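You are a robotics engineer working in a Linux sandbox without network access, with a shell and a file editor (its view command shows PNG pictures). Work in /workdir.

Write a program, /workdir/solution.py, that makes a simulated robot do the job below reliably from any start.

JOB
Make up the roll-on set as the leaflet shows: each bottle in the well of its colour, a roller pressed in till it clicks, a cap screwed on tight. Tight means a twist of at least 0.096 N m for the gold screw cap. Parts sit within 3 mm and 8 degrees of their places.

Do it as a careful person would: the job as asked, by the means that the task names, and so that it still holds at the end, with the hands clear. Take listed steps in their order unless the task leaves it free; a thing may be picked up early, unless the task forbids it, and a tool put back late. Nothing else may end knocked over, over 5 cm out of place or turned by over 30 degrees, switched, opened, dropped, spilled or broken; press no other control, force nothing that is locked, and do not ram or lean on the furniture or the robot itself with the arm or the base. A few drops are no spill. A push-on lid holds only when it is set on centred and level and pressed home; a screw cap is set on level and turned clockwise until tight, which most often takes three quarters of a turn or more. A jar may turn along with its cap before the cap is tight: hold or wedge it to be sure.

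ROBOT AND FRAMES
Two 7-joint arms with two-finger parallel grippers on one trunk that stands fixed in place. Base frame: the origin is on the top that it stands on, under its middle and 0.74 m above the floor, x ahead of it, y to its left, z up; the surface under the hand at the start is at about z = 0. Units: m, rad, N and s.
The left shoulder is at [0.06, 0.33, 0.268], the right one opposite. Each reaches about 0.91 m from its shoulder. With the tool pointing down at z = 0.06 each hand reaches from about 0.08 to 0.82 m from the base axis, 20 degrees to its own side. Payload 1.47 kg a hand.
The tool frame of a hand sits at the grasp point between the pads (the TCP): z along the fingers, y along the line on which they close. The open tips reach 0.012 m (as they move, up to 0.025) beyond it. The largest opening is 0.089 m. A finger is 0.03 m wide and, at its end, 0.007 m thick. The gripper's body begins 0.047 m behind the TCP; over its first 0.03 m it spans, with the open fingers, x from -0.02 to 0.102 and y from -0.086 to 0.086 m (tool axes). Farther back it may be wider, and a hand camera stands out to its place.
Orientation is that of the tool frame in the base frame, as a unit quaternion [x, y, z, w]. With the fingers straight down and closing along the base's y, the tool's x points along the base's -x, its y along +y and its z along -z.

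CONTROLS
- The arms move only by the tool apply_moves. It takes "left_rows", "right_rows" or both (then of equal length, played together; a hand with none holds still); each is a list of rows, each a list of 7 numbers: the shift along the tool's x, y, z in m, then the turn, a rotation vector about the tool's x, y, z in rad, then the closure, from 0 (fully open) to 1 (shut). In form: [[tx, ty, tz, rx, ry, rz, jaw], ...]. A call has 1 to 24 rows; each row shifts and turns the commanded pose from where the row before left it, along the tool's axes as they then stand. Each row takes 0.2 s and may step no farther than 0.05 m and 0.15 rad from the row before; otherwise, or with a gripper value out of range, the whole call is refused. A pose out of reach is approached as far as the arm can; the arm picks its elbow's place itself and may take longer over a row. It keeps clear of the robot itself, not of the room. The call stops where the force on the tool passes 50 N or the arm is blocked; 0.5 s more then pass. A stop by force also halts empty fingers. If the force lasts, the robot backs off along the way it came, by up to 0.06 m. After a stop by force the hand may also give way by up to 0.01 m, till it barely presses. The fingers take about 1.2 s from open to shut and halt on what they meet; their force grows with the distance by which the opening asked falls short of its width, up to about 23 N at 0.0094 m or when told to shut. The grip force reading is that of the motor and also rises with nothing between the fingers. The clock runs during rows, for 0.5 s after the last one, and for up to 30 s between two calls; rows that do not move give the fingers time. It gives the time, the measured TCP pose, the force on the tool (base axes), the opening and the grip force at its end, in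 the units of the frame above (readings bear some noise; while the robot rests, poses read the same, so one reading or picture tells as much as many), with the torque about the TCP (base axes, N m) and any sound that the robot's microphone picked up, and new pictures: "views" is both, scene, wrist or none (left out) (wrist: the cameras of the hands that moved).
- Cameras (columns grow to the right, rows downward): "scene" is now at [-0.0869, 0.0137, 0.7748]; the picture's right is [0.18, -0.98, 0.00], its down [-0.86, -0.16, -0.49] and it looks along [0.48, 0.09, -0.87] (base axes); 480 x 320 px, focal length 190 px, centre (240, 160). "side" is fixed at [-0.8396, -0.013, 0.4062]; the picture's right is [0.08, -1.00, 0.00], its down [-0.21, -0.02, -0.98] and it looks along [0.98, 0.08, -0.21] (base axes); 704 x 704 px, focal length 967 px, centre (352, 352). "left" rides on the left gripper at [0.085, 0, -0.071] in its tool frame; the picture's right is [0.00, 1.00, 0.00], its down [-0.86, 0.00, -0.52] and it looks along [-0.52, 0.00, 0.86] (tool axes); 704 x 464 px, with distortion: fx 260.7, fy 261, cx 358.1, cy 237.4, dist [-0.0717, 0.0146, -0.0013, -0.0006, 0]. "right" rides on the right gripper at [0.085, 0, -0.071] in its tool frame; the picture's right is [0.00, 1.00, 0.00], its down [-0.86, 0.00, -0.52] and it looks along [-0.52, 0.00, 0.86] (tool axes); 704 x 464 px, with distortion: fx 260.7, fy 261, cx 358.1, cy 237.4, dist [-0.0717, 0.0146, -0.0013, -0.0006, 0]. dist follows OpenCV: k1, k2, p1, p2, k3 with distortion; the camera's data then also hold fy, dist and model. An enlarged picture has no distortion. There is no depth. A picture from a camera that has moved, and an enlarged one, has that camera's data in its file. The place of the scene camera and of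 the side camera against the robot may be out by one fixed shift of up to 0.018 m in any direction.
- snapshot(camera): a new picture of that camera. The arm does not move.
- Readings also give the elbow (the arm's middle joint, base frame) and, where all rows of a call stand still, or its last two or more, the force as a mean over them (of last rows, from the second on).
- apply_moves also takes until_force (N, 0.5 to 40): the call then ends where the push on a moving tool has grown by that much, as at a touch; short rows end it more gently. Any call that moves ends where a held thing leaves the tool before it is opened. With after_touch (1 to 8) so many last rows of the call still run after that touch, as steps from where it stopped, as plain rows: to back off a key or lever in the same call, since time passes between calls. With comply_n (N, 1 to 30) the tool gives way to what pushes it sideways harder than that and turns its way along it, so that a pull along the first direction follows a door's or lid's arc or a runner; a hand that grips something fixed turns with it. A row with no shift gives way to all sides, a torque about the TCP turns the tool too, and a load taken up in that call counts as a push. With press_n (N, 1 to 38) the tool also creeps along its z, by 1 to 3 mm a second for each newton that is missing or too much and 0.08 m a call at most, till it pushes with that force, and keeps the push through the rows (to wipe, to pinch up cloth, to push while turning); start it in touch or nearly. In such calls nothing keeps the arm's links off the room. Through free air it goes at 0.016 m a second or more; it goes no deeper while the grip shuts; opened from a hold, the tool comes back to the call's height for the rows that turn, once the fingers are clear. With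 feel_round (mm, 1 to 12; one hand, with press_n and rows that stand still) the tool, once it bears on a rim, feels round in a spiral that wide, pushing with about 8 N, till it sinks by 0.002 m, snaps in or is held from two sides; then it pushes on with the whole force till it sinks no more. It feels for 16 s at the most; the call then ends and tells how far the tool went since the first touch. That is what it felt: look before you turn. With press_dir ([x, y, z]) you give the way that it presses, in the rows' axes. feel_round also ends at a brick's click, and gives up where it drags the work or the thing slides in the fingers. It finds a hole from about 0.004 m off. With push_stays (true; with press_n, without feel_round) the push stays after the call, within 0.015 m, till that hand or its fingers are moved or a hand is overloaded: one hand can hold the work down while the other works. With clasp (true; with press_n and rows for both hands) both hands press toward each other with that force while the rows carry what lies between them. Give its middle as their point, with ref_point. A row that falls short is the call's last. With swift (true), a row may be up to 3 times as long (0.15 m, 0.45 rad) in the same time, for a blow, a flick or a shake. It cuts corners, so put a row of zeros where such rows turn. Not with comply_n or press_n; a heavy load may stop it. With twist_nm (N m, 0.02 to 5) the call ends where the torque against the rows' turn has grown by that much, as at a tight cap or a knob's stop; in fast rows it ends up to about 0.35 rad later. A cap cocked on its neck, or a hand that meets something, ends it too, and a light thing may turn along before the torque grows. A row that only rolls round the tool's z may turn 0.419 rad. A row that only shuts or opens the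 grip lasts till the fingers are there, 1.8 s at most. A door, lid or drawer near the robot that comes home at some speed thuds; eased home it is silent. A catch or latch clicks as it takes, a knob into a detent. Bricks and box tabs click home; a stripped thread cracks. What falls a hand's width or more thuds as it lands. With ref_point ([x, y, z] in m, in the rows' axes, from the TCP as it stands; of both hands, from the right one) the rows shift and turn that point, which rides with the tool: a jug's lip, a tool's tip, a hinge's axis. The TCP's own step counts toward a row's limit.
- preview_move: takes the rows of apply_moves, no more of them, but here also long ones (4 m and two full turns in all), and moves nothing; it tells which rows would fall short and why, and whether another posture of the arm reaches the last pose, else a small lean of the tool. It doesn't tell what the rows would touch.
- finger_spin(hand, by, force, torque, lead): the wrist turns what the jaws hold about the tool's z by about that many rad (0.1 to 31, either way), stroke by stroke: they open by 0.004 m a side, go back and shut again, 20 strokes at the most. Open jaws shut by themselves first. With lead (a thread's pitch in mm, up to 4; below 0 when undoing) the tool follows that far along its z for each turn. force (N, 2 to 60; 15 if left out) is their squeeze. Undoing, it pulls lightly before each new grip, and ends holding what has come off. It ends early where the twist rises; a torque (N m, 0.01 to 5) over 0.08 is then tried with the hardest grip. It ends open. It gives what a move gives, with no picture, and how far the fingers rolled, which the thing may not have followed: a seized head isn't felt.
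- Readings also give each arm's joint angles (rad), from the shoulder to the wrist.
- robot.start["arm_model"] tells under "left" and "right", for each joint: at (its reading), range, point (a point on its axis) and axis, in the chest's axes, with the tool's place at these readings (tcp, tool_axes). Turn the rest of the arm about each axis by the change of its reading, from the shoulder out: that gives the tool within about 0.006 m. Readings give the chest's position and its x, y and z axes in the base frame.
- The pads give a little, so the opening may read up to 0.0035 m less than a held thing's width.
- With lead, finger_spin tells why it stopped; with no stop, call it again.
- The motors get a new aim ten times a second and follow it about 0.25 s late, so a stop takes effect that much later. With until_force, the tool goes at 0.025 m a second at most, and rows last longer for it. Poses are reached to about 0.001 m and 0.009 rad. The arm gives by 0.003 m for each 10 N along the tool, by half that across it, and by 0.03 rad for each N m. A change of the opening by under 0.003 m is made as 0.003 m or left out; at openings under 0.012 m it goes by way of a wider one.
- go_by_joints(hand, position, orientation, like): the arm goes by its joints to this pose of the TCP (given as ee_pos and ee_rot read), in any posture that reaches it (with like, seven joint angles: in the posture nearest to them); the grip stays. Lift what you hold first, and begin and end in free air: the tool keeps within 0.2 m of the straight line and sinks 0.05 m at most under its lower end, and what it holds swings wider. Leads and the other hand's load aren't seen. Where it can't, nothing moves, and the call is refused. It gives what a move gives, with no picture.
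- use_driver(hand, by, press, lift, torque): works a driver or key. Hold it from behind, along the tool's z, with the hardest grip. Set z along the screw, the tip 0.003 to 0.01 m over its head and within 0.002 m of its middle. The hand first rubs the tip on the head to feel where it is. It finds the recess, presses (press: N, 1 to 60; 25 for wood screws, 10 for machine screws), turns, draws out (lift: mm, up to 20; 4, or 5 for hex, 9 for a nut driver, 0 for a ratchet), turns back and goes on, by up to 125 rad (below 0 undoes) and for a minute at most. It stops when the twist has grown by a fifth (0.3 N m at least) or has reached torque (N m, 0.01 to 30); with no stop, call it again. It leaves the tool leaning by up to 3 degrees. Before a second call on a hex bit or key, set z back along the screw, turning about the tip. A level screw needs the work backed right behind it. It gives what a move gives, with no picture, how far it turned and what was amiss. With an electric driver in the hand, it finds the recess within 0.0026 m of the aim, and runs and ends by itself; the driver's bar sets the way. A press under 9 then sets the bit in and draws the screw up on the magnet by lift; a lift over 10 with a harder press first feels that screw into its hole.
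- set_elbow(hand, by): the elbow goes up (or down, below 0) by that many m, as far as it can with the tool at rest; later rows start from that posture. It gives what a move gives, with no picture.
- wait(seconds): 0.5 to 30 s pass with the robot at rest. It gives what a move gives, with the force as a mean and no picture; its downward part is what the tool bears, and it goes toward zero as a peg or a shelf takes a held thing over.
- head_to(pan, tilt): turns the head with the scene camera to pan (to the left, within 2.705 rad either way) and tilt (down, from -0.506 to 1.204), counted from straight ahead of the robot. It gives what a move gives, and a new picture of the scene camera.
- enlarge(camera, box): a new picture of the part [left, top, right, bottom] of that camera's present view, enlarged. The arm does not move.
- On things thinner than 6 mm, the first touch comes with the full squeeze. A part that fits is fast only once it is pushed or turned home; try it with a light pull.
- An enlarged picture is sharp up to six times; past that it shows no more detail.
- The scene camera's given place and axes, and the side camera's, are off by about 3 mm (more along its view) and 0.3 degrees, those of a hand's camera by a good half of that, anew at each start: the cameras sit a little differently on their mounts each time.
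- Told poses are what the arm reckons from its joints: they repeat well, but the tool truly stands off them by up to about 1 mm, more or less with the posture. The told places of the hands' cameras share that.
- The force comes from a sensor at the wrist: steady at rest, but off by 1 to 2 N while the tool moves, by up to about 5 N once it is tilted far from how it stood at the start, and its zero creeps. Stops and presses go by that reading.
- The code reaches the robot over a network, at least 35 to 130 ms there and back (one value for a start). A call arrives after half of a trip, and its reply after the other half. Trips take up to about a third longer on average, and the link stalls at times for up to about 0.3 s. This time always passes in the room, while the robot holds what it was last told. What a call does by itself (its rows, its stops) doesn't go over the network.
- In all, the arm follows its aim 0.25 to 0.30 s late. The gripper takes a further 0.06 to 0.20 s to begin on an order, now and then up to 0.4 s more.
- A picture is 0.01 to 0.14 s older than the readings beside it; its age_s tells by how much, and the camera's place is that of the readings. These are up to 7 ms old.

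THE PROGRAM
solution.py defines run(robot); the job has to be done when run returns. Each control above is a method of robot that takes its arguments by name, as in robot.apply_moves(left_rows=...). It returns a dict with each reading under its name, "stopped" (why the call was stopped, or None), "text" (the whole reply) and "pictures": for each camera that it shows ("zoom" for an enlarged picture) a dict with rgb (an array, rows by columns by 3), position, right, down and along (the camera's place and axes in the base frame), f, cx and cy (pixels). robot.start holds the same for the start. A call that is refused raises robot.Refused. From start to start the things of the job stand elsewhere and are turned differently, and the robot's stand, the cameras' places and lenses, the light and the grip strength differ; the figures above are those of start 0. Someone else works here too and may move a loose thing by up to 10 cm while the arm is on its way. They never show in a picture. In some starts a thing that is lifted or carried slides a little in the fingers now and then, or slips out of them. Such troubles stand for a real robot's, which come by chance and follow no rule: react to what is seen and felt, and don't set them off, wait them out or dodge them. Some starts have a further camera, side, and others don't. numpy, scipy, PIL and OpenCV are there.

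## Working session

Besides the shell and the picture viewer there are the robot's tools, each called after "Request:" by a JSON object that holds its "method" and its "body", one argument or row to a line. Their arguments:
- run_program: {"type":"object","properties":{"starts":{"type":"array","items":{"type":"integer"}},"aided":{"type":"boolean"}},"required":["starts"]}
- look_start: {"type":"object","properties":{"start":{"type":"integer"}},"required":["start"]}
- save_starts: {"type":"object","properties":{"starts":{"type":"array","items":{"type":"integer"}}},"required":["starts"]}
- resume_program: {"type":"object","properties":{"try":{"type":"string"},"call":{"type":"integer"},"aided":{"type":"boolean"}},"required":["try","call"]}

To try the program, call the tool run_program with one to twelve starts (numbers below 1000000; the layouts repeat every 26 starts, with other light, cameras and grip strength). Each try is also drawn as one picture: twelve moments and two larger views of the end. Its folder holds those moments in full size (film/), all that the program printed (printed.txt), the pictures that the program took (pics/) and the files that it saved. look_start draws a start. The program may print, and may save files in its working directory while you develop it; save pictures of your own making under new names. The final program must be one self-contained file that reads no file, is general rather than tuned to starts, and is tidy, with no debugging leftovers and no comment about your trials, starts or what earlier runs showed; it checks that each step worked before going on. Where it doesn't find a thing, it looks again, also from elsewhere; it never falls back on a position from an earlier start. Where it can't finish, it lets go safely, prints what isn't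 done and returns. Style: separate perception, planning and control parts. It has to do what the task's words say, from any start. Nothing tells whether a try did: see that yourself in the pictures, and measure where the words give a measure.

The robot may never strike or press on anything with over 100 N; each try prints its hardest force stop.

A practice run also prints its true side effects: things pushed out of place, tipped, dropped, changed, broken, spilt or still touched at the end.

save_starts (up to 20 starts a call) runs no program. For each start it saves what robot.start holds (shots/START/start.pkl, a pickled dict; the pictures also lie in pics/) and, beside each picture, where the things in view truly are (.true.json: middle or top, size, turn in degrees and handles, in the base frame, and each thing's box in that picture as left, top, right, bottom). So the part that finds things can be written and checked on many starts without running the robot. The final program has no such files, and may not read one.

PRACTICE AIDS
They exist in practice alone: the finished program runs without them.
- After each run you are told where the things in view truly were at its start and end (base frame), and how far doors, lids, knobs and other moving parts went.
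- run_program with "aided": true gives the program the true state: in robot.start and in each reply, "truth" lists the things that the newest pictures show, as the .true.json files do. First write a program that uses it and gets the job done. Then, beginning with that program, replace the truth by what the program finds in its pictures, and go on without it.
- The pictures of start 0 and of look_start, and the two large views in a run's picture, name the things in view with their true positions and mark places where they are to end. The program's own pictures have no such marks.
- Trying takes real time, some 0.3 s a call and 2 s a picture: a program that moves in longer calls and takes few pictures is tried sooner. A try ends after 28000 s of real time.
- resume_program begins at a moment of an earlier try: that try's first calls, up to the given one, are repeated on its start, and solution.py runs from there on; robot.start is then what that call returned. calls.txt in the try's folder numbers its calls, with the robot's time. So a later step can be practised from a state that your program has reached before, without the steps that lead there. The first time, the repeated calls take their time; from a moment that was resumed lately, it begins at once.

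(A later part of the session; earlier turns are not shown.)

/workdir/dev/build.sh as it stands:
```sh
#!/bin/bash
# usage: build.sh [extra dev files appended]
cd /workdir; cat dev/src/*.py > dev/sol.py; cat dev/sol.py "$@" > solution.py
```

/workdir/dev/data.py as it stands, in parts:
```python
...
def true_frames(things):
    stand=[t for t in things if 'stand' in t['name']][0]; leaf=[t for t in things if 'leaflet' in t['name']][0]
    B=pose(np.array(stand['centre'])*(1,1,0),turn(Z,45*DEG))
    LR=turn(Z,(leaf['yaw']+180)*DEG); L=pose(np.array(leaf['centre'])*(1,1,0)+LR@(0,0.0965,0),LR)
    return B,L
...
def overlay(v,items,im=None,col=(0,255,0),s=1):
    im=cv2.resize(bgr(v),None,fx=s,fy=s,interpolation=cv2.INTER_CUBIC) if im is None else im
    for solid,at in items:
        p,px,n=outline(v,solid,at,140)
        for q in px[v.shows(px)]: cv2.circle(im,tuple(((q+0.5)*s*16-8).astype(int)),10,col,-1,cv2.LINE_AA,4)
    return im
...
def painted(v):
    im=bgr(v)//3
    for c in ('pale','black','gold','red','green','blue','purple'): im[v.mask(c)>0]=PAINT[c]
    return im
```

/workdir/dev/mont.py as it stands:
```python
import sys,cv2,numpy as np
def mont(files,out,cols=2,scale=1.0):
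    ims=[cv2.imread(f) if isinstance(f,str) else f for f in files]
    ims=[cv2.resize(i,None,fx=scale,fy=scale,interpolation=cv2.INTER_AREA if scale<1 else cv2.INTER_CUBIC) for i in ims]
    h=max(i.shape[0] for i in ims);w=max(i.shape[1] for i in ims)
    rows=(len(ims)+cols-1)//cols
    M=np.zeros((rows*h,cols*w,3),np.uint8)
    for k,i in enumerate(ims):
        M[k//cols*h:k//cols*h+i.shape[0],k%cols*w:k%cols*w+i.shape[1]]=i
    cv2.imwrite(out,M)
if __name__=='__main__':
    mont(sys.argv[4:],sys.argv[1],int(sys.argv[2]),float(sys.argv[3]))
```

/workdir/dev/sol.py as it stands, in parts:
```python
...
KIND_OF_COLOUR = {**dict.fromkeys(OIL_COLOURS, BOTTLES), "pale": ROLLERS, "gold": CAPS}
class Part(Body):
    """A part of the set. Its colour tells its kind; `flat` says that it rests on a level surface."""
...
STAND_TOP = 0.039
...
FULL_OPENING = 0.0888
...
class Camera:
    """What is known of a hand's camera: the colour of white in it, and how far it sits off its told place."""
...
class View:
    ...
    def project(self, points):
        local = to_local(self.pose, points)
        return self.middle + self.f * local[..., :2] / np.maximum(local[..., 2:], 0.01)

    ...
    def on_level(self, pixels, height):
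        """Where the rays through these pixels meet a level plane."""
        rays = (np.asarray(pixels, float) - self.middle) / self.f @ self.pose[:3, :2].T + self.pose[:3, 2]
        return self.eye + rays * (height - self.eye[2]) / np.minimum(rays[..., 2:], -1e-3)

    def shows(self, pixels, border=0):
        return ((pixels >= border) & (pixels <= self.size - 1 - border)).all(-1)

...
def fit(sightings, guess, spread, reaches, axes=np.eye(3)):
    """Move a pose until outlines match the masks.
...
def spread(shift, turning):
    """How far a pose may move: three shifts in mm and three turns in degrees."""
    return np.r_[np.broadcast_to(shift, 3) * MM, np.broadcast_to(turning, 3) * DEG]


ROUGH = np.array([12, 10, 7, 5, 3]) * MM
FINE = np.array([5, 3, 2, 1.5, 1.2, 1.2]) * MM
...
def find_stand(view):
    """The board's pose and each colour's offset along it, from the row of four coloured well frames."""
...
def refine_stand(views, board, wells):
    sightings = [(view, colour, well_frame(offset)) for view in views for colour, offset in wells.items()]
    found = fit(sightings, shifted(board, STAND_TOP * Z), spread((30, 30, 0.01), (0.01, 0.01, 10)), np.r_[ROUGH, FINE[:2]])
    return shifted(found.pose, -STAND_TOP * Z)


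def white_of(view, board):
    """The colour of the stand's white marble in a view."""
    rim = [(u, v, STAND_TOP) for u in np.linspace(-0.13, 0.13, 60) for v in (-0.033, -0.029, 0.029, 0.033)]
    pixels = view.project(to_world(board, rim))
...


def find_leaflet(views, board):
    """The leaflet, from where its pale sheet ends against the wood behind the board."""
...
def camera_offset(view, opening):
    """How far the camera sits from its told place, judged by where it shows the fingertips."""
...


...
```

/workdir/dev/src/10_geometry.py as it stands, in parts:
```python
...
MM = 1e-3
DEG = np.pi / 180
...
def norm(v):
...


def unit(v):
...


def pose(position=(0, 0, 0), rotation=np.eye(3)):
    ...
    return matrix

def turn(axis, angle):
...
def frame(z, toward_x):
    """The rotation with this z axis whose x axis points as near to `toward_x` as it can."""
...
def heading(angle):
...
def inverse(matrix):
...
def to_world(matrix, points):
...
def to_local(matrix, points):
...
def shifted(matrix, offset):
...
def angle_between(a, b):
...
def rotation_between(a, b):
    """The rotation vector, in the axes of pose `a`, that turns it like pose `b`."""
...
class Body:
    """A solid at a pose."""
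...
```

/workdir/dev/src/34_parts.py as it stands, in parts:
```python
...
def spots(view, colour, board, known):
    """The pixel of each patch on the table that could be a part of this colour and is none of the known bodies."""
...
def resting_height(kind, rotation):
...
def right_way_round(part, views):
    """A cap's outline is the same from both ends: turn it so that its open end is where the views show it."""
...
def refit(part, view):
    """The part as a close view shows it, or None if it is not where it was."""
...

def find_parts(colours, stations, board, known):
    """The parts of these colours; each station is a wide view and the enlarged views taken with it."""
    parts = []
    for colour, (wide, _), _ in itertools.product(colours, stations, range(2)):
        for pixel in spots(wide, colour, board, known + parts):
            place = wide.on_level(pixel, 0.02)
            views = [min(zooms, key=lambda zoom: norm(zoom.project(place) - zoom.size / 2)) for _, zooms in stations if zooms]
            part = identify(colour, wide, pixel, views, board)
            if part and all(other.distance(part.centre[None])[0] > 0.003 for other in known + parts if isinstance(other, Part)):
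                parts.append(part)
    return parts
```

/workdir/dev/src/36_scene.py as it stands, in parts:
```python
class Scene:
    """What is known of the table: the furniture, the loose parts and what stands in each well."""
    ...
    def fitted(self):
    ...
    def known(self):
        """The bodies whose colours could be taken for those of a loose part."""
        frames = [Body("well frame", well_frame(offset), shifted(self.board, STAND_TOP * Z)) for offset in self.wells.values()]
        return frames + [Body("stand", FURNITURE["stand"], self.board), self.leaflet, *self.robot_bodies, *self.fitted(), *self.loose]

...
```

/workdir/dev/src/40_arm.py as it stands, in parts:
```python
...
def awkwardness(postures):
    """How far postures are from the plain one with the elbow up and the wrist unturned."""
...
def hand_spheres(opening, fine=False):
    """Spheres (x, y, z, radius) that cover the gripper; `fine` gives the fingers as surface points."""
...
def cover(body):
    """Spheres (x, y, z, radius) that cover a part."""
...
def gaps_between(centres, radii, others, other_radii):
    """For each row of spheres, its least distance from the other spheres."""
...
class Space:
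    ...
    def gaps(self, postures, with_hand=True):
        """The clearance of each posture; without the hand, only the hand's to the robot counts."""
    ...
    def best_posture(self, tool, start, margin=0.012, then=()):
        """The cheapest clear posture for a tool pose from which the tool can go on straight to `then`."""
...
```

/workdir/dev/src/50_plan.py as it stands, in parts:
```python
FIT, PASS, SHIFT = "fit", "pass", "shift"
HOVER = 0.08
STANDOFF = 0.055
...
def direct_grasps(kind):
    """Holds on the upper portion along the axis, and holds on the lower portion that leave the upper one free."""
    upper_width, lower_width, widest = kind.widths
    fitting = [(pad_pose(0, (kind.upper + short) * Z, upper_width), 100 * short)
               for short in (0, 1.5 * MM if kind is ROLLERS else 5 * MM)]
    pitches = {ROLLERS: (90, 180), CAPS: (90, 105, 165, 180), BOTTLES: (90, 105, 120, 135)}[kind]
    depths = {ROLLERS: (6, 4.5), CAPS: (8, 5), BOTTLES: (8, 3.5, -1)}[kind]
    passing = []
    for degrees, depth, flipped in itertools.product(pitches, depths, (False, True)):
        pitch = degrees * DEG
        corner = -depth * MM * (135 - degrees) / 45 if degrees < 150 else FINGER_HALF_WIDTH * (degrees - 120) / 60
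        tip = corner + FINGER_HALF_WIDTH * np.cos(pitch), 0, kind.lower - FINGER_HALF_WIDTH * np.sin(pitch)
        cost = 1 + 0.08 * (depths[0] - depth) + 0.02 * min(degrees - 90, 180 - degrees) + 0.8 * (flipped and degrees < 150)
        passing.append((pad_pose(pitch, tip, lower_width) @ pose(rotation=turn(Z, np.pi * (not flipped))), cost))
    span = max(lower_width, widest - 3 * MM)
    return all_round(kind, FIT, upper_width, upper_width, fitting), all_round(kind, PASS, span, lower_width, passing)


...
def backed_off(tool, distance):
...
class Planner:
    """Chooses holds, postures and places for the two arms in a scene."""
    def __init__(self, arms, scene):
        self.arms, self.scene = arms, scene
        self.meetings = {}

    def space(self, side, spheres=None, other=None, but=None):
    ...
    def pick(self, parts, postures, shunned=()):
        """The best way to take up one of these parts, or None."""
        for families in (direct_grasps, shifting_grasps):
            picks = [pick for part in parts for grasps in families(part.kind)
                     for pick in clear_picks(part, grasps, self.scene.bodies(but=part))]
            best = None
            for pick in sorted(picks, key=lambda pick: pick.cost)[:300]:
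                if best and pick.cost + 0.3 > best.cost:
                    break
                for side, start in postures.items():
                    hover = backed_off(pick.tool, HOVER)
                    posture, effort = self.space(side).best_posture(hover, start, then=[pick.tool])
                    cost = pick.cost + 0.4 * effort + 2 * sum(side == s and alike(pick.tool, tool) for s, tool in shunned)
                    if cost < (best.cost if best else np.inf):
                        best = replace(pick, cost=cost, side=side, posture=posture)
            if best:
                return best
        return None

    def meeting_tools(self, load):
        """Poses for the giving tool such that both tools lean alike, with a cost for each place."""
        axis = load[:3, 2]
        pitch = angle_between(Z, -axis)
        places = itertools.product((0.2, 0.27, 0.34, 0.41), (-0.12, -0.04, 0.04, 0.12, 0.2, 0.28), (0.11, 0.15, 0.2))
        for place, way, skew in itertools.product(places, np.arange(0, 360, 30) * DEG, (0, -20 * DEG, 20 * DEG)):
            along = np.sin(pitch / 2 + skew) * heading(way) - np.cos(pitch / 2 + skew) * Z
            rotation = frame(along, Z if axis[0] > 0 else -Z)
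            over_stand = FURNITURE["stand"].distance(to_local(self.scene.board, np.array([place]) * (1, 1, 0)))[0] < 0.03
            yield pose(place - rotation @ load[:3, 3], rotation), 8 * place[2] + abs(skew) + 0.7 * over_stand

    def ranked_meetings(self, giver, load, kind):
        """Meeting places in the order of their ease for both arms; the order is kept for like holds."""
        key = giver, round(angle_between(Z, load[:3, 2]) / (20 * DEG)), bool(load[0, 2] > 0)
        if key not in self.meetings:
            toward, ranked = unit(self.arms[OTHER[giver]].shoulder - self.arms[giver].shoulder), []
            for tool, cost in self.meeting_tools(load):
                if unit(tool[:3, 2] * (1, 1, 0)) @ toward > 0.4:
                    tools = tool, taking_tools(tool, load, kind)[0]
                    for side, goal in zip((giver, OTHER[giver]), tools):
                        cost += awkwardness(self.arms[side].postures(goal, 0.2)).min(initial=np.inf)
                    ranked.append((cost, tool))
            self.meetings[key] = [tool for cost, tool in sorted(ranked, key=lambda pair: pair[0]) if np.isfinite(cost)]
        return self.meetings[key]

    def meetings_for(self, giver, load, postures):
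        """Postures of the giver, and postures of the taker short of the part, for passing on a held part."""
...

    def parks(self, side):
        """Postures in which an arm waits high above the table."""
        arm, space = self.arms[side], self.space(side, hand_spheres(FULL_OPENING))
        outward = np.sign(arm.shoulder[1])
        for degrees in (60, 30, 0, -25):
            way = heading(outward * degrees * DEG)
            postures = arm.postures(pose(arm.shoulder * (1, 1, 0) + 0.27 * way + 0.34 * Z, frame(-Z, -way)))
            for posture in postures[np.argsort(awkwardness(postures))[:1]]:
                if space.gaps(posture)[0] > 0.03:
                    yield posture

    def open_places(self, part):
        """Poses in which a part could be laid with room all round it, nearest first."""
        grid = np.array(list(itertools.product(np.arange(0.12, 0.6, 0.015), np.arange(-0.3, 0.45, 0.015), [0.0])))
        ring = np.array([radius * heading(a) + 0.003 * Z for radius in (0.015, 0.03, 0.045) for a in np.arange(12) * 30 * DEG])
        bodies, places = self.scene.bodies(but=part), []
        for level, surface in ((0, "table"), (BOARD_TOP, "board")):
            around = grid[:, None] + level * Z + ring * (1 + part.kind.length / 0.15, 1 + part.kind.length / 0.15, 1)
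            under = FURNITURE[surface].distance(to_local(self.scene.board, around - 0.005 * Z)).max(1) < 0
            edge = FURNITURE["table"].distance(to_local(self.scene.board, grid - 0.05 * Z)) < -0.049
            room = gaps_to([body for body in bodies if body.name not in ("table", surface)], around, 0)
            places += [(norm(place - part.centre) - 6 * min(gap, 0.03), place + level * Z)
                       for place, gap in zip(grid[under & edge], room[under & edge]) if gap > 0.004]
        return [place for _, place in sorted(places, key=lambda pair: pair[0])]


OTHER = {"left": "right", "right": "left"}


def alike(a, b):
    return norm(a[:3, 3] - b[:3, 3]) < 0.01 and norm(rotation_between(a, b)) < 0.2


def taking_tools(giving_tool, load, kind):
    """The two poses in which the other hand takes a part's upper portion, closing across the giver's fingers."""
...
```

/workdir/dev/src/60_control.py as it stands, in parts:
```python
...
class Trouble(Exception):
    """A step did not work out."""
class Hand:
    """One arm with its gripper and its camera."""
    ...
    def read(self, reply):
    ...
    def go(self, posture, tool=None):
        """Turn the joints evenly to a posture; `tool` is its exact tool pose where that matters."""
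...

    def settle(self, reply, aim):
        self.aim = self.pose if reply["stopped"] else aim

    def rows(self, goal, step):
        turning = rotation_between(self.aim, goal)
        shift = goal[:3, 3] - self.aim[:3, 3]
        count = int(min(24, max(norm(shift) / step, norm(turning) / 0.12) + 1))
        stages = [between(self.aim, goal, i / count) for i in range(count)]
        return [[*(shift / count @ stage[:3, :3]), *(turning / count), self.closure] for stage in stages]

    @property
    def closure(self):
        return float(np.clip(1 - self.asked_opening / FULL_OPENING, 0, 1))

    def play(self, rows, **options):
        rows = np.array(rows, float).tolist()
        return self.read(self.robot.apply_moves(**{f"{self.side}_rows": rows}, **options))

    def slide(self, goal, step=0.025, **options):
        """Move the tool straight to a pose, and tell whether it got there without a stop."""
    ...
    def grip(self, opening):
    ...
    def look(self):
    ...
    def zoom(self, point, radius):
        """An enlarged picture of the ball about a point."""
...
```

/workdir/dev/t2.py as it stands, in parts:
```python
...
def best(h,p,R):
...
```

```bash
cd /workdir/dev; export OMP_NUM_THREADS=1 OPENBLAS_NUM_THREADS=1; python - <<'E'
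s=open('src/50_plan.py').read()
s=s.replace('''    for degrees, depth, flipped in itertools.product(pitches, depths, (False, True)):
''','''    for degrees, depth in itertools.product(pitches, depths):
''').replace(" + 0.8 * (flipped and degrees < 150)","").replace("turn(Z, np.pi * (not flipped))), cost))","turn(Z, np.pi)), cost))")
s=s.replace('''        self.meetings = {}
''','''        self.meetings = {}
''')
s=s.replace('''                    cost = pick.cost + 0.4 * effort + 2 * sum(side == s and alike(pick.tool, tool) for s, tool in shunned)
                    if cost < (best.cost if best else np.inf):
''','''                    cost = pick.cost + 0.4 * effort + 2 * sum(alike(pick.tool, tool) for tool in shunned)
                    if cost < (best.cost if best else np.inf) and self.berth(side, posture, postures) is not None:
''')
s=s.replace('''            rotation = frame(along, Z if axis[0] > 0 else -Z)
''','''            rotation = frame(along, -Z)
''')
s=s.replace("round(angle_between(Z, load[:3, 2]) / (20 * DEG)), bool(load[0, 2] > 0)","round(angle_between(Z, load[:3, 2]) / (15 * DEG))")
a=s.index("    def parks(");b=s.index("    def open_places")
s=s[:a]+'''    def parks(self, side):
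        """Postures in which an arm waits high above the table."""
        arm, space = self.arms[side], self.space(side, hand_spheres(FULL_OPENING))
        outward = np.sign(arm.shoulder[1])
        for degrees, radius in itertools.product((10, -20, 50, 100), (0.27, 0.22)):
            way = heading(outward * degrees * DEG)
            postures = arm.postures(pose(arm.shoulder * (1, 1, 0) + radius * way + 0.36 * Z, frame(-Z, -way)))
            for posture in postures[np.argsort(awkwardness(postures))[:1]]:
                if space.gaps(posture)[0] > 0.03:
                    yield posture

    def berth(self, side, posture, postures):
        """A posture for the other arm, its present one if that will do, that leaves room for this one's."""
        other = OTHER[side]
        centres, radii = self.space(side, hand_spheres(FULL_OPENING)).occupied(posture)
        for berth in itertools.chain([postures[other]], self.parks(other)):
            if gaps_between(centres[None], radii, *self.space(other, hand_spheres(FULL_OPENING)).occupied(berth))[0] > 0.05:
                return berth
        return None

    def reach(self, side, tools, start, spheres=None, back=HOVER):
        """Of several tool poses, the easiest to come down to, and the posture `back` short of it."""
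        space, options = self.space(side, spheres), []
        for tool, cost in tools:
            posture, effort = space.best_posture(backed_off(tool, back), start, then=[tool])
            if posture is not None and space.gaps(posture)[0] > 0.01:
                options.append((cost + effort, tool, posture))
        return min(options, key=lambda option: option[0])[1:] if options else (None, None)

'''+s[b:]
a=s.index("OTHER = {");
s=s.replace('''OTHER = {"left": "right", "right": "left"}


''','')
s=s.replace('''FIT, PASS, SHIFT =''','''OTHER = {"left": "right", "right": "left"}
FIT, PASS, SHIFT =''')
s=s.replace('''def alike(a, b):''','''def resting_pose(part, place):
    """The pose in which a part rests at a place, turned as little as may be from its present one."""
    rest = min(part.kind.rests, key=lambda rest: abs(rest - angle_between(part.axis, Z)))
    axis = np.cos(rest) * Z + np.sin(rest) * unit(part.axis * (1, 1, 0))
    rotation = turn(unit(np.cross(part.axis, axis)), angle_between(part.axis, axis)) @ part.pose[:3, :3]
    return pose(place + resting_height(part.kind, rotation) * Z, rotation)


def yawed(at, angle):
    return pose(at[:3, 3], turn(Z, angle) @ at[:3, :3])


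def alike(a, b):''')
open('src/50_plan.py','w').write(s)

s=open('src/34_parts.py').read()
s=s.replace('''def find_parts(''','''def fit_held(load, tool, views):
    """A held part, in the tool's frame, as the views show it; or None if they do not."""
    sightings, axes = [(view, load.colour, load.kind.shell) for view in views], tool[:3, :3]
    rough = fit(sightings, tool @ load.pose, spread((4, 0.5, 4), (2, 12, 2)), ROUGH[2:], axes)
    found = fit(sightings, rough.pose, spread((2, 0.3, 2), (1, 6, 1)), FINE, axes)
    return Part(load.colour, inverse(tool) @ found.pose) if found.share > 0.45 else None


def find_parts(''')
open('src/34_parts.py','w').write(s)

s=open('src/60_control.py').read()
s=s.replace('''    def settle(self, reply, aim):
        self.aim = self.pose if reply["stopped"] else aim
''','''    def settle(self, reply, aim):
        self.aim = self.pose if reply["stopped"] else aim

    def spheres(self):
        hand = hand_spheres(self.opening)
        return hand if self.load is None else np.vstack([hand, cover(self.load)])

    def fingers(self):
        return Body("fingers", fingers(self.opening), self.pose)

    def held(self):
        """The part in the hand, in the base frame."""
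        return Part(self.load.colour, self.pose @ self.load.pose)

    def holds(self, width):
        return width - 0.005 < self.opening < width + 0.009
''')
s+='''class Arms:
    """Moves the two arms through the room, clear of things and of each other."""

    def __init__(self, hands, planner):
        self.hands, self.planner = hands, planner

    def postures(self):
        return {side: hand.posture for side, hand in self.hands.items()}

    def travel(self, hand, posture, tool=None):
        """Take a hand to a posture while the other one stays where it is."""
        other = self.hands[OTHER[hand.side]]
        occupied = self.planner.space(other.side, other.spheres()).occupied(other.posture)
        path = self.planner.space(hand.side, hand.spheres(), occupied).path(hand.posture, posture)
        if path is None:
            raise Trouble(f"no clear way for the {hand.side} arm")
        for waypoint in path[:-1]:
            hand.go(waypoint)
        hand.go(posture, tool)

    def bring(self, hand, posture, tool=None):
        """Take a hand to a posture, once the other one has made way."""
        other = self.hands[OTHER[hand.side]]
        berth = self.planner.berth(hand.side, posture, self.postures())
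        if berth is not None and berth is not other.posture:
            self.travel(other, berth)
        self.travel(hand, posture, tool)

    def park(self, hand):
        other = self.hands[OTHER[hand.side]]
        space = self.planner.space(hand.side, hand.spheres(), self.planner.space(other.side, other.spheres()).occupied(other.posture))
        for posture in self.planner.parks(hand.side):
            if space.gaps(posture)[0] > 0.03:
                return self.travel(hand, posture)


'''
open('src/60_control.py','w').write(s)
E
cat > src/70_job.py <<'E'
# ======================================================================================
# JOB
# ======================================================================================

class Surveyor:
    """Looks the table over with the hands' cameras and keeps the scene up to date."""

    LOOKOUTS = (("left", 0.3, 0.18), ("right", 0.3, -0.12), ("left", 0.45, 0.25), ("right", 0.42, -0.02))
    STATIONS = ((0.2, 0.045, 1), (-0.18, 0.045, 1), (0.17, -0.05, -1), (-0.15, -0.05, -1))
    SPARE_STATIONS = ((0.32, 0.2, 1), (-0.03, 0.12, 1), (-0.3, -0.1, -1), (0.36, -0.1, -1), (0, 0, -1), (0.1, 0.12, -1))

    def __init__(self, arms, planner, scene):
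        self.arms, self.planner, self.scene = arms, planner, scene

    def find_board(self):
        for side, x, y in self.LOOKOUTS:
            hand = self.arms.hands[side]
            _, posture = self.planner.reach(side, [(pose((x, y, 0.34), frame(-Z, -X)), 0)], hand.posture, back=0)
            if posture is None:
                continue
            self.arms.bring(hand, posture)
            view = hand.look()
            found = find_stand(view)
            if found:
                self.scene.board, self.scene.wells = refine_stand([view], *found), found[1]
                return
        raise Trouble("the stand was not found")

    def visit(self, u, v, facing):
        """Bring the nearer hand that can get there to a station over the board, and return it."""
        tool = self.scene.board @ pose((u, v, 0.32), frame(-Z, facing * Y))
        for hand in sorted(self.arms.hands.values(), key=lambda hand: norm(hand.arm.shoulder - tool[:3, 3])):
            _, posture = self.planner.reach(hand.side, [(tool, 0)], hand.posture, back=0)
            if posture is not None:
                self.arms.bring(hand, posture)
                return hand
        return None

    def calibrate(self, hand):
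        """Learn the camera's white from the marble, and its place from the fingertips."""
        hand.camera.white = white_of(hand.look(), self.scene.board)
        offset, share = camera_offset(hand.zoom(hand.pose[:3, 3], 0.06), hand.opening)
        if share > 0.3 and norm(offset) < 0.01:
            hand.camera.offset = offset

    def first_survey(self):
        self.find_board()
        views = []
        for station in self.STATIONS[:2]:
            hand = self.visit(*station)
            if hand:
                self.calibrate(hand)
                views.append(hand.look())
        self.scene.board = refine_stand(views, self.scene.board, self.scene.wells)
        self.scene.leaflet = find_leaflet(views, self.scene.board) or self.scene.leaflet
        self.survey(list(KIND_OF_COLOUR))

    def survey(self, colours, stations=STATIONS):
        """Find the loose parts of these colours anew."""
        scene, taken, places = self.scene, [], []
        others = [part for part in scene.loose if part.colour not in colours]
        known = scene.known() + others
        for u, v, facing in stations:
            hand = self.visit(u, v, facing)
            if hand is None:
                continue
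            wide, zooms, centres = hand.look(), [], []
            fresh = [wide.on_level(pixel, 0.02) for colour in colours for pixel in spots(wide, colour, scene.board, known)]
            places = fresh + places
            for place in places:
                near = abs(to_local(scene.board, place)[0] - 1.5 * u) < 0.3 or stations is not self.STATIONS
                if near and wide.shows(wide.project(place), 8) and all(norm(place - centre) > 0.022 for centre in centres):
                    centres.append(place)
                    zooms.append(hand.zoom(place, 0.055))
            taken.append((wide, zooms))
        scene.loose = others + find_parts(colours, taken, scene.board, known)

    def loose(self, colour):
        """The loose parts of a colour; where none is known, look again, also from elsewhere."""
        for stations in (None, self.STATIONS, self.SPARE_STATIONS):
            if stations:
                self.survey([colour], stations)
            parts = [part for part in self.scene.loose if part.colour == colour]
            if parts:
                return parts
        raise Trouble(f"no {colour} {KIND_OF_COLOUR[colour].name} was found")

    def forget(self, colour):
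        self.scene.loose = [part for part in self.scene.loose if part.colour != colour]


class Handler:
    """Takes parts up and turns them, by passing them on or laying them down, until they can be fitted."""

    def __init__(self, arms, planner, scene, surveyor):
        self.arms, self.planner, self.scene, self.surveyor = arms, planner, scene, surveyor
        self.missed = []

    def fetch(self, colour):
        """Return a hand that holds a part of this colour from the top."""
        for _ in range(6):
            pick = self.planner.pick(self.surveyor.loose(colour), self.arms.postures(), self.missed)
            if pick is None:
                raise Trouble(f"there is no room to take up a {colour} {KIND_OF_COLOUR[colour].name}")
            hand = self.arms.hands[pick.side]
            if not self.take_up(hand, pick):
                continue
            if pick.use == FIT:
                return hand
            if pick.use == PASS:
                return self.pass_on(hand)
            self.lay_down(hand)
        raise Trouble(f"no {colour} {KIND_OF_COLOUR[colour].name} could be taken up")

    def take_up(self, hand, pick):
        """Carry out a pick, unless a close look shows that the part is not as it was thought to be."""
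        hand.grip(pick.opening)
        self.arms.bring(hand, pick.posture, backed_off(pick.tool, HOVER))
        view = hand.zoom(pick.part.centre, 0.75 * pick.part.kind.length + 0.005)
        part = refit(pick.part, view)
        if part is None:
            self.surveyor.forget(pick.part.colour)
            return False
        righted = right_way_round(part, [view])
        self.scene.loose[self.scene.loose.index(pick.part)] = righted
        if righted is not part:
            return False
        tool = part.pose @ pick.hold
        hand.slide(backed_off(tool, 0.05))
        arrived = hand.slide(tool, until_force=4) or norm(hand.pose[:3, 3] - tool[:3, 3]) < 2 * MM
        if arrived:
            hand.grip(0)
        if not (arrived and hand.holds(pick.width)):
            hand.grip(pick.opening)
            hand.slide(backed_off(tool, HOVER))
            self.missed.append(tool)
            self.surveyor.forget(part.colour)
            raise Trouble(f"the {hand.side} hand missed the {part.name}")
        self.scene.loose.remove(part)
        hand.load = Part(part.colour, inverse(pick.hold))
        hand.slide(backed_off(tool, HOVER), step=0.012)
        self.check_hold(hand, pick.width)
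        return True

    def check_hold(self, hand, width):
        if not hand.holds(width):
            raise Trouble(f"the {hand.load.name} left the {hand.side} hand")

    def pass_on(self, giver):
        """Pass the held part to the other hand, which takes it from the top; return that hand."""
        taker, kind = self.arms.hands[OTHER[giver.side]], giver.load.kind
        meeting = next(self.planner.meetings_for(giver.side, giver.load, self.arms.postures()), None)
        if meeting is None:
            raise Trouble(f"there is no place to pass the {giver.load.name} on")
        taker.grip(kind.widths[2] + 0.010)
        self.arms.bring(giver, meeting[0])
        self.arms.travel(taker, meeting[1])
        views = [hand.zoom(giver.held().centre, 0.6 * kind.length + 0.008) for hand in (giver, taker)]
        self.check_hold(giver, kind.widths[1])
        for view in views:
            view.screens = [giver.fingers(), taker.fingers()]
        load = fit_held(giver.load, views[0].tool, views)
        if load is None:
            raise Trouble(f"the {giver.load.name} is not seen in the {giver.side} hand")
        giver.load = load
        tool = min(taking_tools(views[0].tool, load.pose, kind), key=lambda tool: norm(rotation_between(taker.pose, tool)))
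        taker.slide(backed_off(tool, 0.035))
        if not taker.slide(tool, until_force=4) and norm(taker.pose[:3, 3] - tool[:3, 3]) > 2.5 * MM:
            taker.slide(backed_off(tool, STANDOFF))
            raise Trouble(f"the {taker.side} hand could not reach round the {load.name}")
        taker.grip(0)
        if not taker.holds(kind.widths[0]):
            taker.grip(kind.widths[2] + 0.010)
            taker.slide(backed_off(tool, STANDOFF))
            raise Trouble(f"the {taker.side} hand did not get the {load.name}")
        taker.load, giver.load = Part(load.colour, inverse(taker.pose) @ views[0].tool @ load.pose), None
        giver.grip(kind.widths[2] + 0.010)
        giver.slide(backed_off(giver.aim, STANDOFF))
        self.arms.park(giver)
        return taker

    def lay_down(self, hand):
        """Lay the held part down gently where there is room round it."""
        held, load = hand.held(), hand.load
        for place in self.planner.open_places(held)[:40:2]:
            rest = resting_pose(held, place)
            if (rest @ inverse(load.pose))[2, 2] > -np.cos(40 * DEG):
                rest = pose(place + resting_height(load.kind, held.pose[:3, :3]) * Z, held.pose[:3, :3])
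            tools = [(yawed(rest, yaw * DEG) @ inverse(load.pose), 0) for yaw in (0, 45, -45, 90, -90, 180)]
            tool, posture = self.planner.reach(hand.side, tools, hand.posture, hand.spheres())
            if tool is not None:
                break
        else:
            raise Trouble(f"there is no room to lay the {load.name} down")
        self.arms.bring(hand, posture, backed_off(tool, HOVER))
        hand.slide(shifted(tool, 0.02 * Z))
        hand.slide(shifted(tool, -0.004 * Z), step=0.002, until_force=3)
        hand.slide(shifted(hand.aim, 0.5 * MM * Z))
        hand.load = None
        hand.grip(min(hand.opening + 0.014, FULL_OPENING))
        hand.slide(backed_off(hand.aim, HOVER))
        self.surveyor.survey([load.colour])


E
python - <<'E'
s=open('/workdir/dev/src/36_scene.py').read()
s=s.replace(", *self.fitted(), *self.loose]",", *self.fitted()]").replace('''"""The bodies whose colours could be taken for those of a loose part."""''','''"""The bodies that stay put and whose colours could be taken for those of a loose part."""''')
open('/workdir/dev/src/36_scene.py','w').write(s)
E
cat > log.py <<'E'
import time, pickle
np.set_printoptions(precision=4,suppress=True,linewidth=200)
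class Logged:
    """dev: counts calls and prints stops and sounds"""
    def __init__(self,robot,verbose=False): self.r=robot; self.start=robot.start; self.Refused=robot.Refused; self.n=0; self.verbose=verbose; self.last=robot.start; self.truth=robot.start.get('truth')
    def __getattr__(self,name):
        f=getattr(self.r,name)
        def call(**k):
            self.n+=1
            rep=f(**k)
            if 'time' in rep: self.last=rep
            if rep.get('truth'): self.truth=rep['truth']
            snd=[l for l in rep['text'].split('\n') if 'sound' in l.lower() or 'hear' in l.lower()]
            if rep.get('stopped') or snd: print('  #%d %s: %s %s'%(self.n,name,rep.get('stopped'),snd))
            return rep
        return call
def things(R):
    t=R.truth; return t['things'] if isinstance(t,dict) else t
def true_near(R,p,word=''):
    T=[t for t in things(R) if word in t['name']]
    if not T: return None
    t=min(T,key=lambda t:norm(np.array(t['centre'])-p)); return (p-t['centre'])*1e3,t['tilt'],t['yaw']
def setup(robot):
    R=Logged(robot); hands={s:Hand(R,s) for s in OTHER}; A={s:h.arm for s,h in hands.items()}
    scene=Scene(A.values(),robot.start['head pan, tilt'][0]); P=Planner(A,scene); arms=Arms(hands,P); S=Surveyor(arms,P,scene); H=Handler(arms,P,scene,S)
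    return R,hands,scene,P,arms,S,H
E
cat > e5.py <<'E'
def run(robot):
    R,hands,scene,P,arms,S,H=setup(robot)
    S.first_survey()
    print('survey',R.n,R.last['time'],scene.leaflet.name,[p.colour for p in scene.loose],[h.camera.offset for h in hands.values()])
    for colour in ('green','red'):
        hand=H.fetch(colour); print('fetched',R.n,hand.side,hand.opening,hand.load.centre)
        well=scene.well(colour)
        tools=[(yawed(well,k*np.pi/2)@inverse(hand.load.pose),0) for k in range(4)]
        tools=[(t,2+2*t[:3,0]@scene.board[:3,1]) for t,_ in tools]
        tool,q=P.reach(hand.side,tools,hand.posture,hand.spheres(),back=0.105)
        arms.bring(hand,q,backed_off(tool,0.105))
        v=hand.zoom(hand.held().centre,0.05); v.screens=[hand.fingers()]
        load=fit_held(hand.load,v.tool,[v]); print('load',hand.load.centre,load.centre,load.axis,true_near(R,(v.tool@load.pose)[:3,3],colour))
        w=hand.zoom(to_world(scene.board,(scene.wells[colour],0,STAND_TOP)),0.07); w.screens=[hand.fingers(),hand.held()]
        b=refine_stand([w],scene.board,scene.wells); print('board',(b[:3,3]-scene.board[:3,3])*1e3,rotation_between(scene.board,b)/DEG)
        scene.board=b; well=scene.well(colour)
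        goal=min((yawed(well,k*np.pi/2)@inverse(load.pose) for k in range(4)),key=lambda t:norm(rotation_between(tool,t)))
        hand.load=load
        hand.slide(shifted(goal,0.03*Z)); print('above',(hand.pose[:3,3]-hand.aim[:3,3])*1e3,hand.force)
        hand.slide(shifted(goal,-0.012*Z),step=0.003,until_force=5); print('down',(hand.pose[:3,3]-goal[:3,3])*1e3,hand.force,hand.moment)
        print(R.last['text'])
        hand.slide(shifted(hand.aim,0.003*Z)); mid=hand.aim
        for d in ((1,0,0),(-1,0,0),(0,1,0),(0,-1,0)):
            hand.slide(shifted(mid,scene.board[:3,:3]@d*0.004),step=0.0005,until_force=2.5); print(d,(hand.pose[:3,3]-mid[:3,3])@scene.board[:3,:3]*1e3,hand.force@scene.board[:3,:3])
            hand.slide(mid)
        hand.slide(shifted(mid,-0.002*Z))
        hand.grip(0.04); hand.load=None; hand.slide(backed_off(hand.aim,0.06)); scene.stacks[colour].append(Part(colour,well))
        v=hand.zoom(well[:3,3],0.05); print(true_near(R,well[:3,3],colour))
        arms.park(hand)
E
./build.sh dev/log.py dev/e5.py; cd ..; python -c "import solution"
```

```text
(no output)
```

Request:
{"method": "run_program", "body": {
  "starts": [0],
  "aided": true
}}

```text
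start 0: the program ran to its end; ended at 137 s after 120 calls; force stops 0; side effects: none; picture: runs/012_start0/film.png
truly, at the start (base frame, m): purple roll-on bottle middle [0.515, 0.125, 0.014], turned -111.0 degrees; blue roll-on bottle middle [0.506, 0.377, 0.042], turned -155.0 degrees; green roll-on bottle middle [0.197, -0.107, 0.042], turned 68.0 degrees; red roll-on bottle middle [0.392, 0.03, 0.014], turned 139.0 degrees; roller ball insert middle [0.55, 0.215, 0.008], turned 30.0 degrees; roller ball insert middle [0.393, 0.312, 0.009], turned -177.0 degrees; roller ball insert middle [0.317, -0.034, 0.009], turned -140.0 degrees; roller ball insert middle [0.168, -0.159, 0.008], turned -6.0 degrees; gold screw cap middle [0.587, 0.378, 0.022], turned 45.0 degrees; gold screw cap middle [0.603, 0.307, 0.022], turned -43.0 degrees; gold screw cap middle [0.139, 0.074, 0.016], turned 107.0 degrees; gold screw cap middle [0.114, -0.066, 0.022], turned -118.0 degrees; roll-on set leaflet middle [0.556, -0.018, 0.133], turned -134.0 degrees; marble oil stand middle [0.339, 0.134, 0.024], turned -135.0 degrees; roll-on board middle [0.339, 0.134, 0.011], turned -135.0 degrees
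truly, at the end (base frame, m): purple roll-on bottle middle [0.515, 0.125, 0.014], turned -111.0 degrees; blue roll-on bottle middle [0.506, 0.377, 0.042], turned -155.0 degrees; green roll-on bottle middle [0.317, 0.112, 0.052], turned 135.0 degrees; red roll-on bottle middle [0.272, 0.067, 0.052], turned 45.0 degrees; roller ball insert middle [0.55, 0.215, 0.008], turned 30.0 degrees; roller ball insert middle [0.393, 0.312, 0.009], turned -178.0 degrees; roller ball insert middle [0.317, -0.034, 0.009], turned -140.0 degrees; roller ball insert middle [0.168, -0.159, 0.008], turned -6.0 degrees; gold screw cap middle [0.587, 0.378, 0.022], turned 45.0 degrees; gold screw cap middle [0.603, 0.307, 0.022], turned -42.0 degrees; gold screw cap middle [0.139, 0.074, 0.016], turned 107.0 degrees; gold screw cap middle [0.114, -0.066, 0.022], turned -118.0 degrees; marble oil stand middle [0.339, 0.134, 0.024], turned -135.0 degrees; roll-on board middle [0.339, 0.134, 0.011], turned -135.0 degrees; roll-on set leaflet middle [0.556, -0.018, 0.133], turned -134.0 degrees
108, 0.801, 1.929]
right_elbow: [0.141, -0.2128, 0.53]
right joints allow a turn about the tool's z of: [1.222, -5.585]
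chest position: [0.0001, 0.0001, 0.268]
chest axes: [[1.0, 0.0, 0.0], [0.0, 1.0, 0.0], [0.0, 0.0, 1.0]]
head pan, tilt: [0.187, 1.063]
stopped in row 5 (right hand): the force on the tool changed by as much as was asked; the commanded pose now lies on the row's line, as far along as the tool got
(1, 0, 0) [ 4.3133 -0.2124  0.3   ] [-0.0707  0.0707 -0.7   ]
(-1, 0, 0) [-3.9598  0.0003  0.7   ] [ 0.2121  0.2121 -0.7   ]
(0, 1, 0) [0.2831 3.5355 0.5   ] [-0.1414  0.1414 -0.7   ]
(0, -1, 0) [-0.0003 -4.5255  0.2   ] [ 0.      0.1414 -0.5   ]
(array([-0.9533,  2.6493, -3.9996]), 0, 135.0)
fetched 100 left 0.0281 [0.0008 0.0003 0.0273]
load [0.0008 0.0003 0.0273] [0.0007 0.0006 0.0306] [ 0.013  -0.007  -0.9999] (array([ 0.9398, -1.9362,  0.1755]), 1, 45.0)
board [ 0.7715 -4.4802  0.    ] [0.0001 0.0001 0.3199]
above [-0.3113  0.1674 -0.0814] [ 0.  -0.4 -0.3]
  #106 apply_moves: stopped in row 5 (left hand): the force on the tool changed by as much as was asked; the commanded pose now lies on the row's line, as far along as the tool got []
down [-0.5113  0.1674 21.7186] [-0.5  0.5  0.3] [ 0.04 -0.02  0.  ]
time: 115.9
left_ee_pos: [0.2709, 0.0657, 0.1003]
left_ee_rot: [0.925, -0.38, 0.006, 0.0]
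left_ft_force: [-0.5, 0.5, 0.3]
left_moment: [0.04, -0.02, 0.0]
left_opening: 0.0281
left_grasp_force: 22.4
left_joint angles: [0.777, -0.229, 0.127, 2.693, 0.035, 0.667, 0.094]
left_elbow: [0.044, 0.3361, 0.5649]
right_ee_pos: [0.314, -0.2378, 0.3602]
right_ee_rot: [-0.174, 0.985, 0.002, 0.0]
right_ft_force: [-0.2, 0.2, 0.1]
right_moment: [-0.03, -0.01, -0.01]
right_opening: 0.038
right_grasp_force: 0.0
right_joint angles: [0.82, -0.742, -0.293, 2.251, -0.194, 1.607, -2.899]
right_elbow: [-0.039, -0.4582, 0.5182]
left joints allow a turn about the tool's z of: [3.316, -3.665]
chest position: [0.0001, 0.0001, 0.268]
chest axes: [[1.0, 0.0, 0.0], [0.0, 1.0, 0.0], [0.0, 0.0, 1.0]]
head pan, tilt: [0.187, 1.063]
stopped in row 5 (left hand): the force on the tool changed by as much as was asked; the commanded pose now lies on the row's line, as far along as the tool got
(1, 0, 0) [ 4.0996 -0.306   0.1   ] [-0.4259 -0.2804 -0.3   ]
(-1, 0, 0) [-3.4692 -0.7582  0.1   ] [-0.0008 -0.1414 -0.4   ]
(0, 1, 0) [0.2301 3.1807 0.3   ] [-0.0008 -0.1414 -0.5   ]
(0, -1, 0) [ 0.2581 -4.3856  0.5   ] [-0.1422 -0.1406 -0.3   ]
(array([-0.0535, -2.4666, -3.9996]), 0, 45.0)
```

```bash
cd /workdir/runs/012_start0; head -14 printed.txt | cut -c1-250; ls pics | tail -12; cat calls.txt | sed -n '55,75p' | cut -c1-200
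```

```text
survey 53 31.2 leaflet ['red', 'green', 'blue', 'purple', 'pale', 'pale', 'pale', 'pale', 'gold', 'gold', 'gold', 'gold'] [array([ 0.    ,  0.    , -0.0001]), array([0., 0., 0.])]
fetched 60 right 0.0281 [0.     0.     0.0273]
load [0.     0.     0.0273] [ 0.0007 -0.0005  0.0255] [ 0.0276 -0.0002 -0.9996] (array([-0.3231,  1.6761,  2.1903]), 0, 135.0)
board [-1.9324  1.3634  0.0004] [ 0.0002  0.     -0.213 ]
above [ 0.1023 -0.0538 -0.8829] [-0.1  0.2 -0.6]
  #65 apply_moves: stopped in row 5 (right hand): the force on the tool changed by as much as was asked; the commanded pose now lies on the row's line, as far along as the tool got []
down [ 0.0023  0.1462 22.9171] [ 0.2 -0.1 -0.5] [-0.02  0.    0.01]
time: 54.8
left_ee_pos: [0.4954, 0.2212, 0.3198]
left_ee_rot: [0.924, -0.383, 0.0, 0.0]
left_ft_force: [0.1, -0.1, 0.3]
left_moment: [0.01, 0.02, 0.01]
left_opening: 0.0888
left_grasp_force: 0.1
093_zoom.json
093_zoom.png
106_zoom.json
106_zoom.png
107_zoom.json
107_zoom.png
119_zoom.json
119_zoom.png
120_zoom.json
120_zoom.png
138_zoom.json
138_zoom.png
55 42.4 s go_by_joints
56 42.4 s enlarge
57 43.5 s apply_moves
58 46.1 s apply_moves
59 47.5 s apply_moves
60 49.5 s apply_moves
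61 51.5 s go_by_joints
62 51.5 s enlarge
63 51.6 s enlarge
64 53.2 s apply_moves
65 54.8 s apply_moves
66 55.6 s apply_moves
67 57.8 s apply_moves
68 58.6 s apply_moves
69 60.8 s apply_moves
70 61.6 s apply_moves
71 63.8 s apply_moves
72 64.6 s apply_moves
73 66.8 s apply_moves
74 67.6 s apply_moves
75 68.4 s apply_moves
```

```bash
cd /workdir/dev; ls ../runs/012_start0/pics | grep png | head -20 | tr '\n' ' '; cat > t25.py <<'E'
from data import *
for n in range(0,26,3):
    T,S=survey(n); B,L=true_frames(T)
    wide=[e for e in S if e['kind']=='wide']
    cams={e['side']:Camera(white_of(view(e['file']),B)) for e in wide[:2]}
    print(n,[ (lambda r:((r[0]*1e3).round(1),round(r[1],2)))(camera_offset(view(e['file'],cams[e['side']]),e['thing'])) for e in S if e['kind']=='fingers'])
fs=sorted(glob.glob('/workdir/runs/012_start0/pics/*zoom.png'))[:2]; ims=[]
for f in fs:
    v=view(f); print(camera_offset(v,0.0888)); ims+=[overlay(v,[(fingers(0.0888),v.tool)]),painted(v)]
mont(ims,'m1.png')
E
python t25.py
```

```text
000_left.png 000_right.png 000_scene.png 000_side.png 002_left.png 005_left.png 006_zoom.png 007_left.png 009_left.png 010_zoom.png 011_left.png 014_left.png 015_zoom.png 016_zoom.png 017_zoom.png 018_zoom.png 019_zoom.png 020_zoom.png 022_left.png 023_zoom.png 0 [(array([ 0.2, -0.6, -1.7]), 0.65), (array([1.2, 0.7, 0.7]), 0.48)]
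3 [(array([-0.7,  1.8, -0.9]), 0.65), (array([-2.6,  1.1,  1.8]), 0.6)]
6 [(array([-1.9, -1. ,  2.5]), 0.66), (array([ 0.7,  0.4, -0.7]), 0.59)]
9 [(array([ 1.9,  0.7, -2.8]), 0.65), (array([-1.5,  2.1,  2.5]), 0.61)]
12 [(array([1.4, 0.8, 0.1]), 0.65), (array([-0.4, -2. ,  1.5]), 0.54)]
15 [(array([ 0.8,  1.6, -2.8]), 0.64), (array([ 1.9, -0.6, -1.5]), 0.52)]
18 [(array([-1.3, -0.6,  2.9]), 0.66), (array([ 1.5,  0.1, -1.6]), 0.58)]
21 [(array([ 0.6, -1.3, -0.7]), 0.65), (array([-1.2, -1.2,  3. ]), 0.59)]
24 [(array([ 1.1,  0.7, -0.9]), 0.65), (array([ 0.4,  0.3, -0.6]), 0.59)]
(array([ 0.0002, -0.0007, -0.0015]), 0.63286873513034)
(array([ 0.0002, -0.0006, -0.0016]), 0.6423740488860505)
```

View /workdir/dev/m1.png

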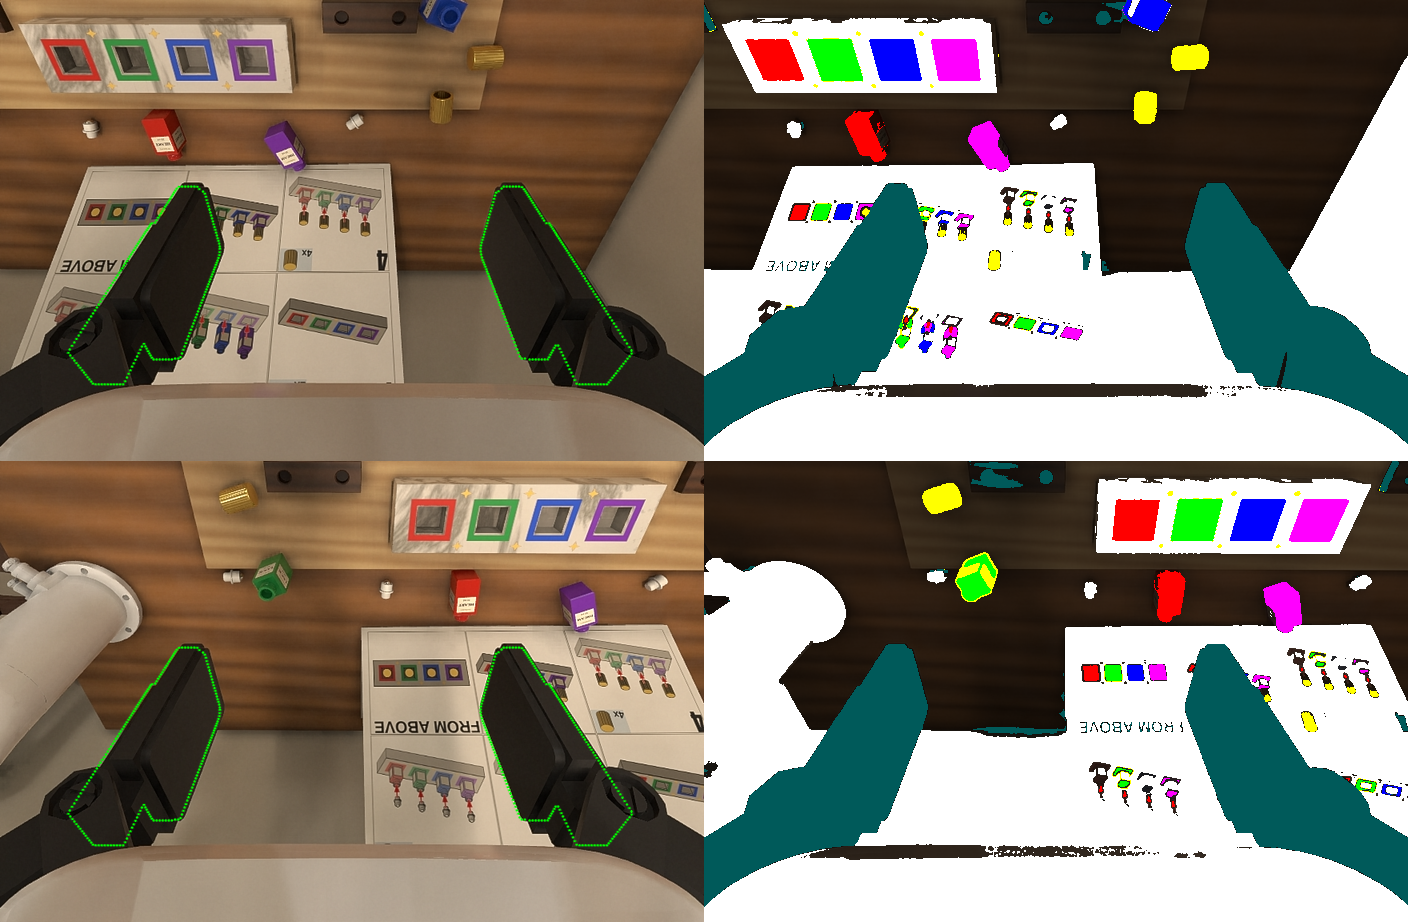

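```bash
cd /workdir/dev; python - <<'E'
s=open('src/70_job.py').read()
a=s.index("    def visit("); b=s.index("    def survey(")
s=s[:a]+'''    def visit(self, u, v, facing, hands=None):
        """Bring a hand to a station over the board, and return it; each hand has its own end of the board."""
        board = self.scene.board
        tool = board @ pose((u, v, 0.32), frame(-Z, facing * Y))
        for hand in hands or sorted(self.arms.hands.values(), key=lambda hand: -u * to_local(board, hand.arm.shoulder)[0]):
            _, posture = self.planner.reach(hand.side, [(tool, 0)], hand.posture, back=0)
            if posture is not None:
                self.arms.bring(hand, posture)
                return hand
        return None

    def calibrate(self, hand):
        """Learn the camera's white from the marble, and its place from the fingertips; return a view."""
        for station in sorted(self.STATIONS, key=lambda station: (-station[2], station[0] * hand.arm.shoulder[1] < 0)):
            if self.visit(*station, hands=[hand]):
                hand.camera.white = white_of(hand.look(), self.scene.board)
                offset, share = camera_offset(hand.zoom(hand.pose[:3, 3], 0.055), hand.opening)
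                if share > 0.35:
                    hand.camera.offset = offset
                    return hand.look()
        raise Trouble(f"the {hand.side} camera could not be calibrated")

    def first_survey(self):
        self.find_board()
        views = [self.calibrate(hand) for hand in self.arms.hands.values()]
        self.scene.board = refine_stand(views, self.scene.board, self.scene.wells)
        self.scene.leaflet = find_leaflet(views, self.scene.board) or self.scene.leaflet
        self.survey(list(KIND_OF_COLOUR))

'''+s[b:]
open('src/70_job.py','w').write(s)
s=open('e5.py').read()
s=s.replace("        print(R.last['text'])\n","").replace("step=0.003,until_force=5)","step=0.003,until_force=8)")
open('e5.py','w').write(s)
s=open('log.py').read()
s=s.replace("rep.get('stopped'),snd))","(rep.get('stopped') or '').replace('; the commanded pose now lies on the row\\'s line, as far along as the tool got','').replace('the force on the tool changed by as much as was asked','FORCE'),snd or ''))")
open('log.py','w').write(s)
E
./build.sh dev/log.py dev/e5.py
```

```text
(no output)
```

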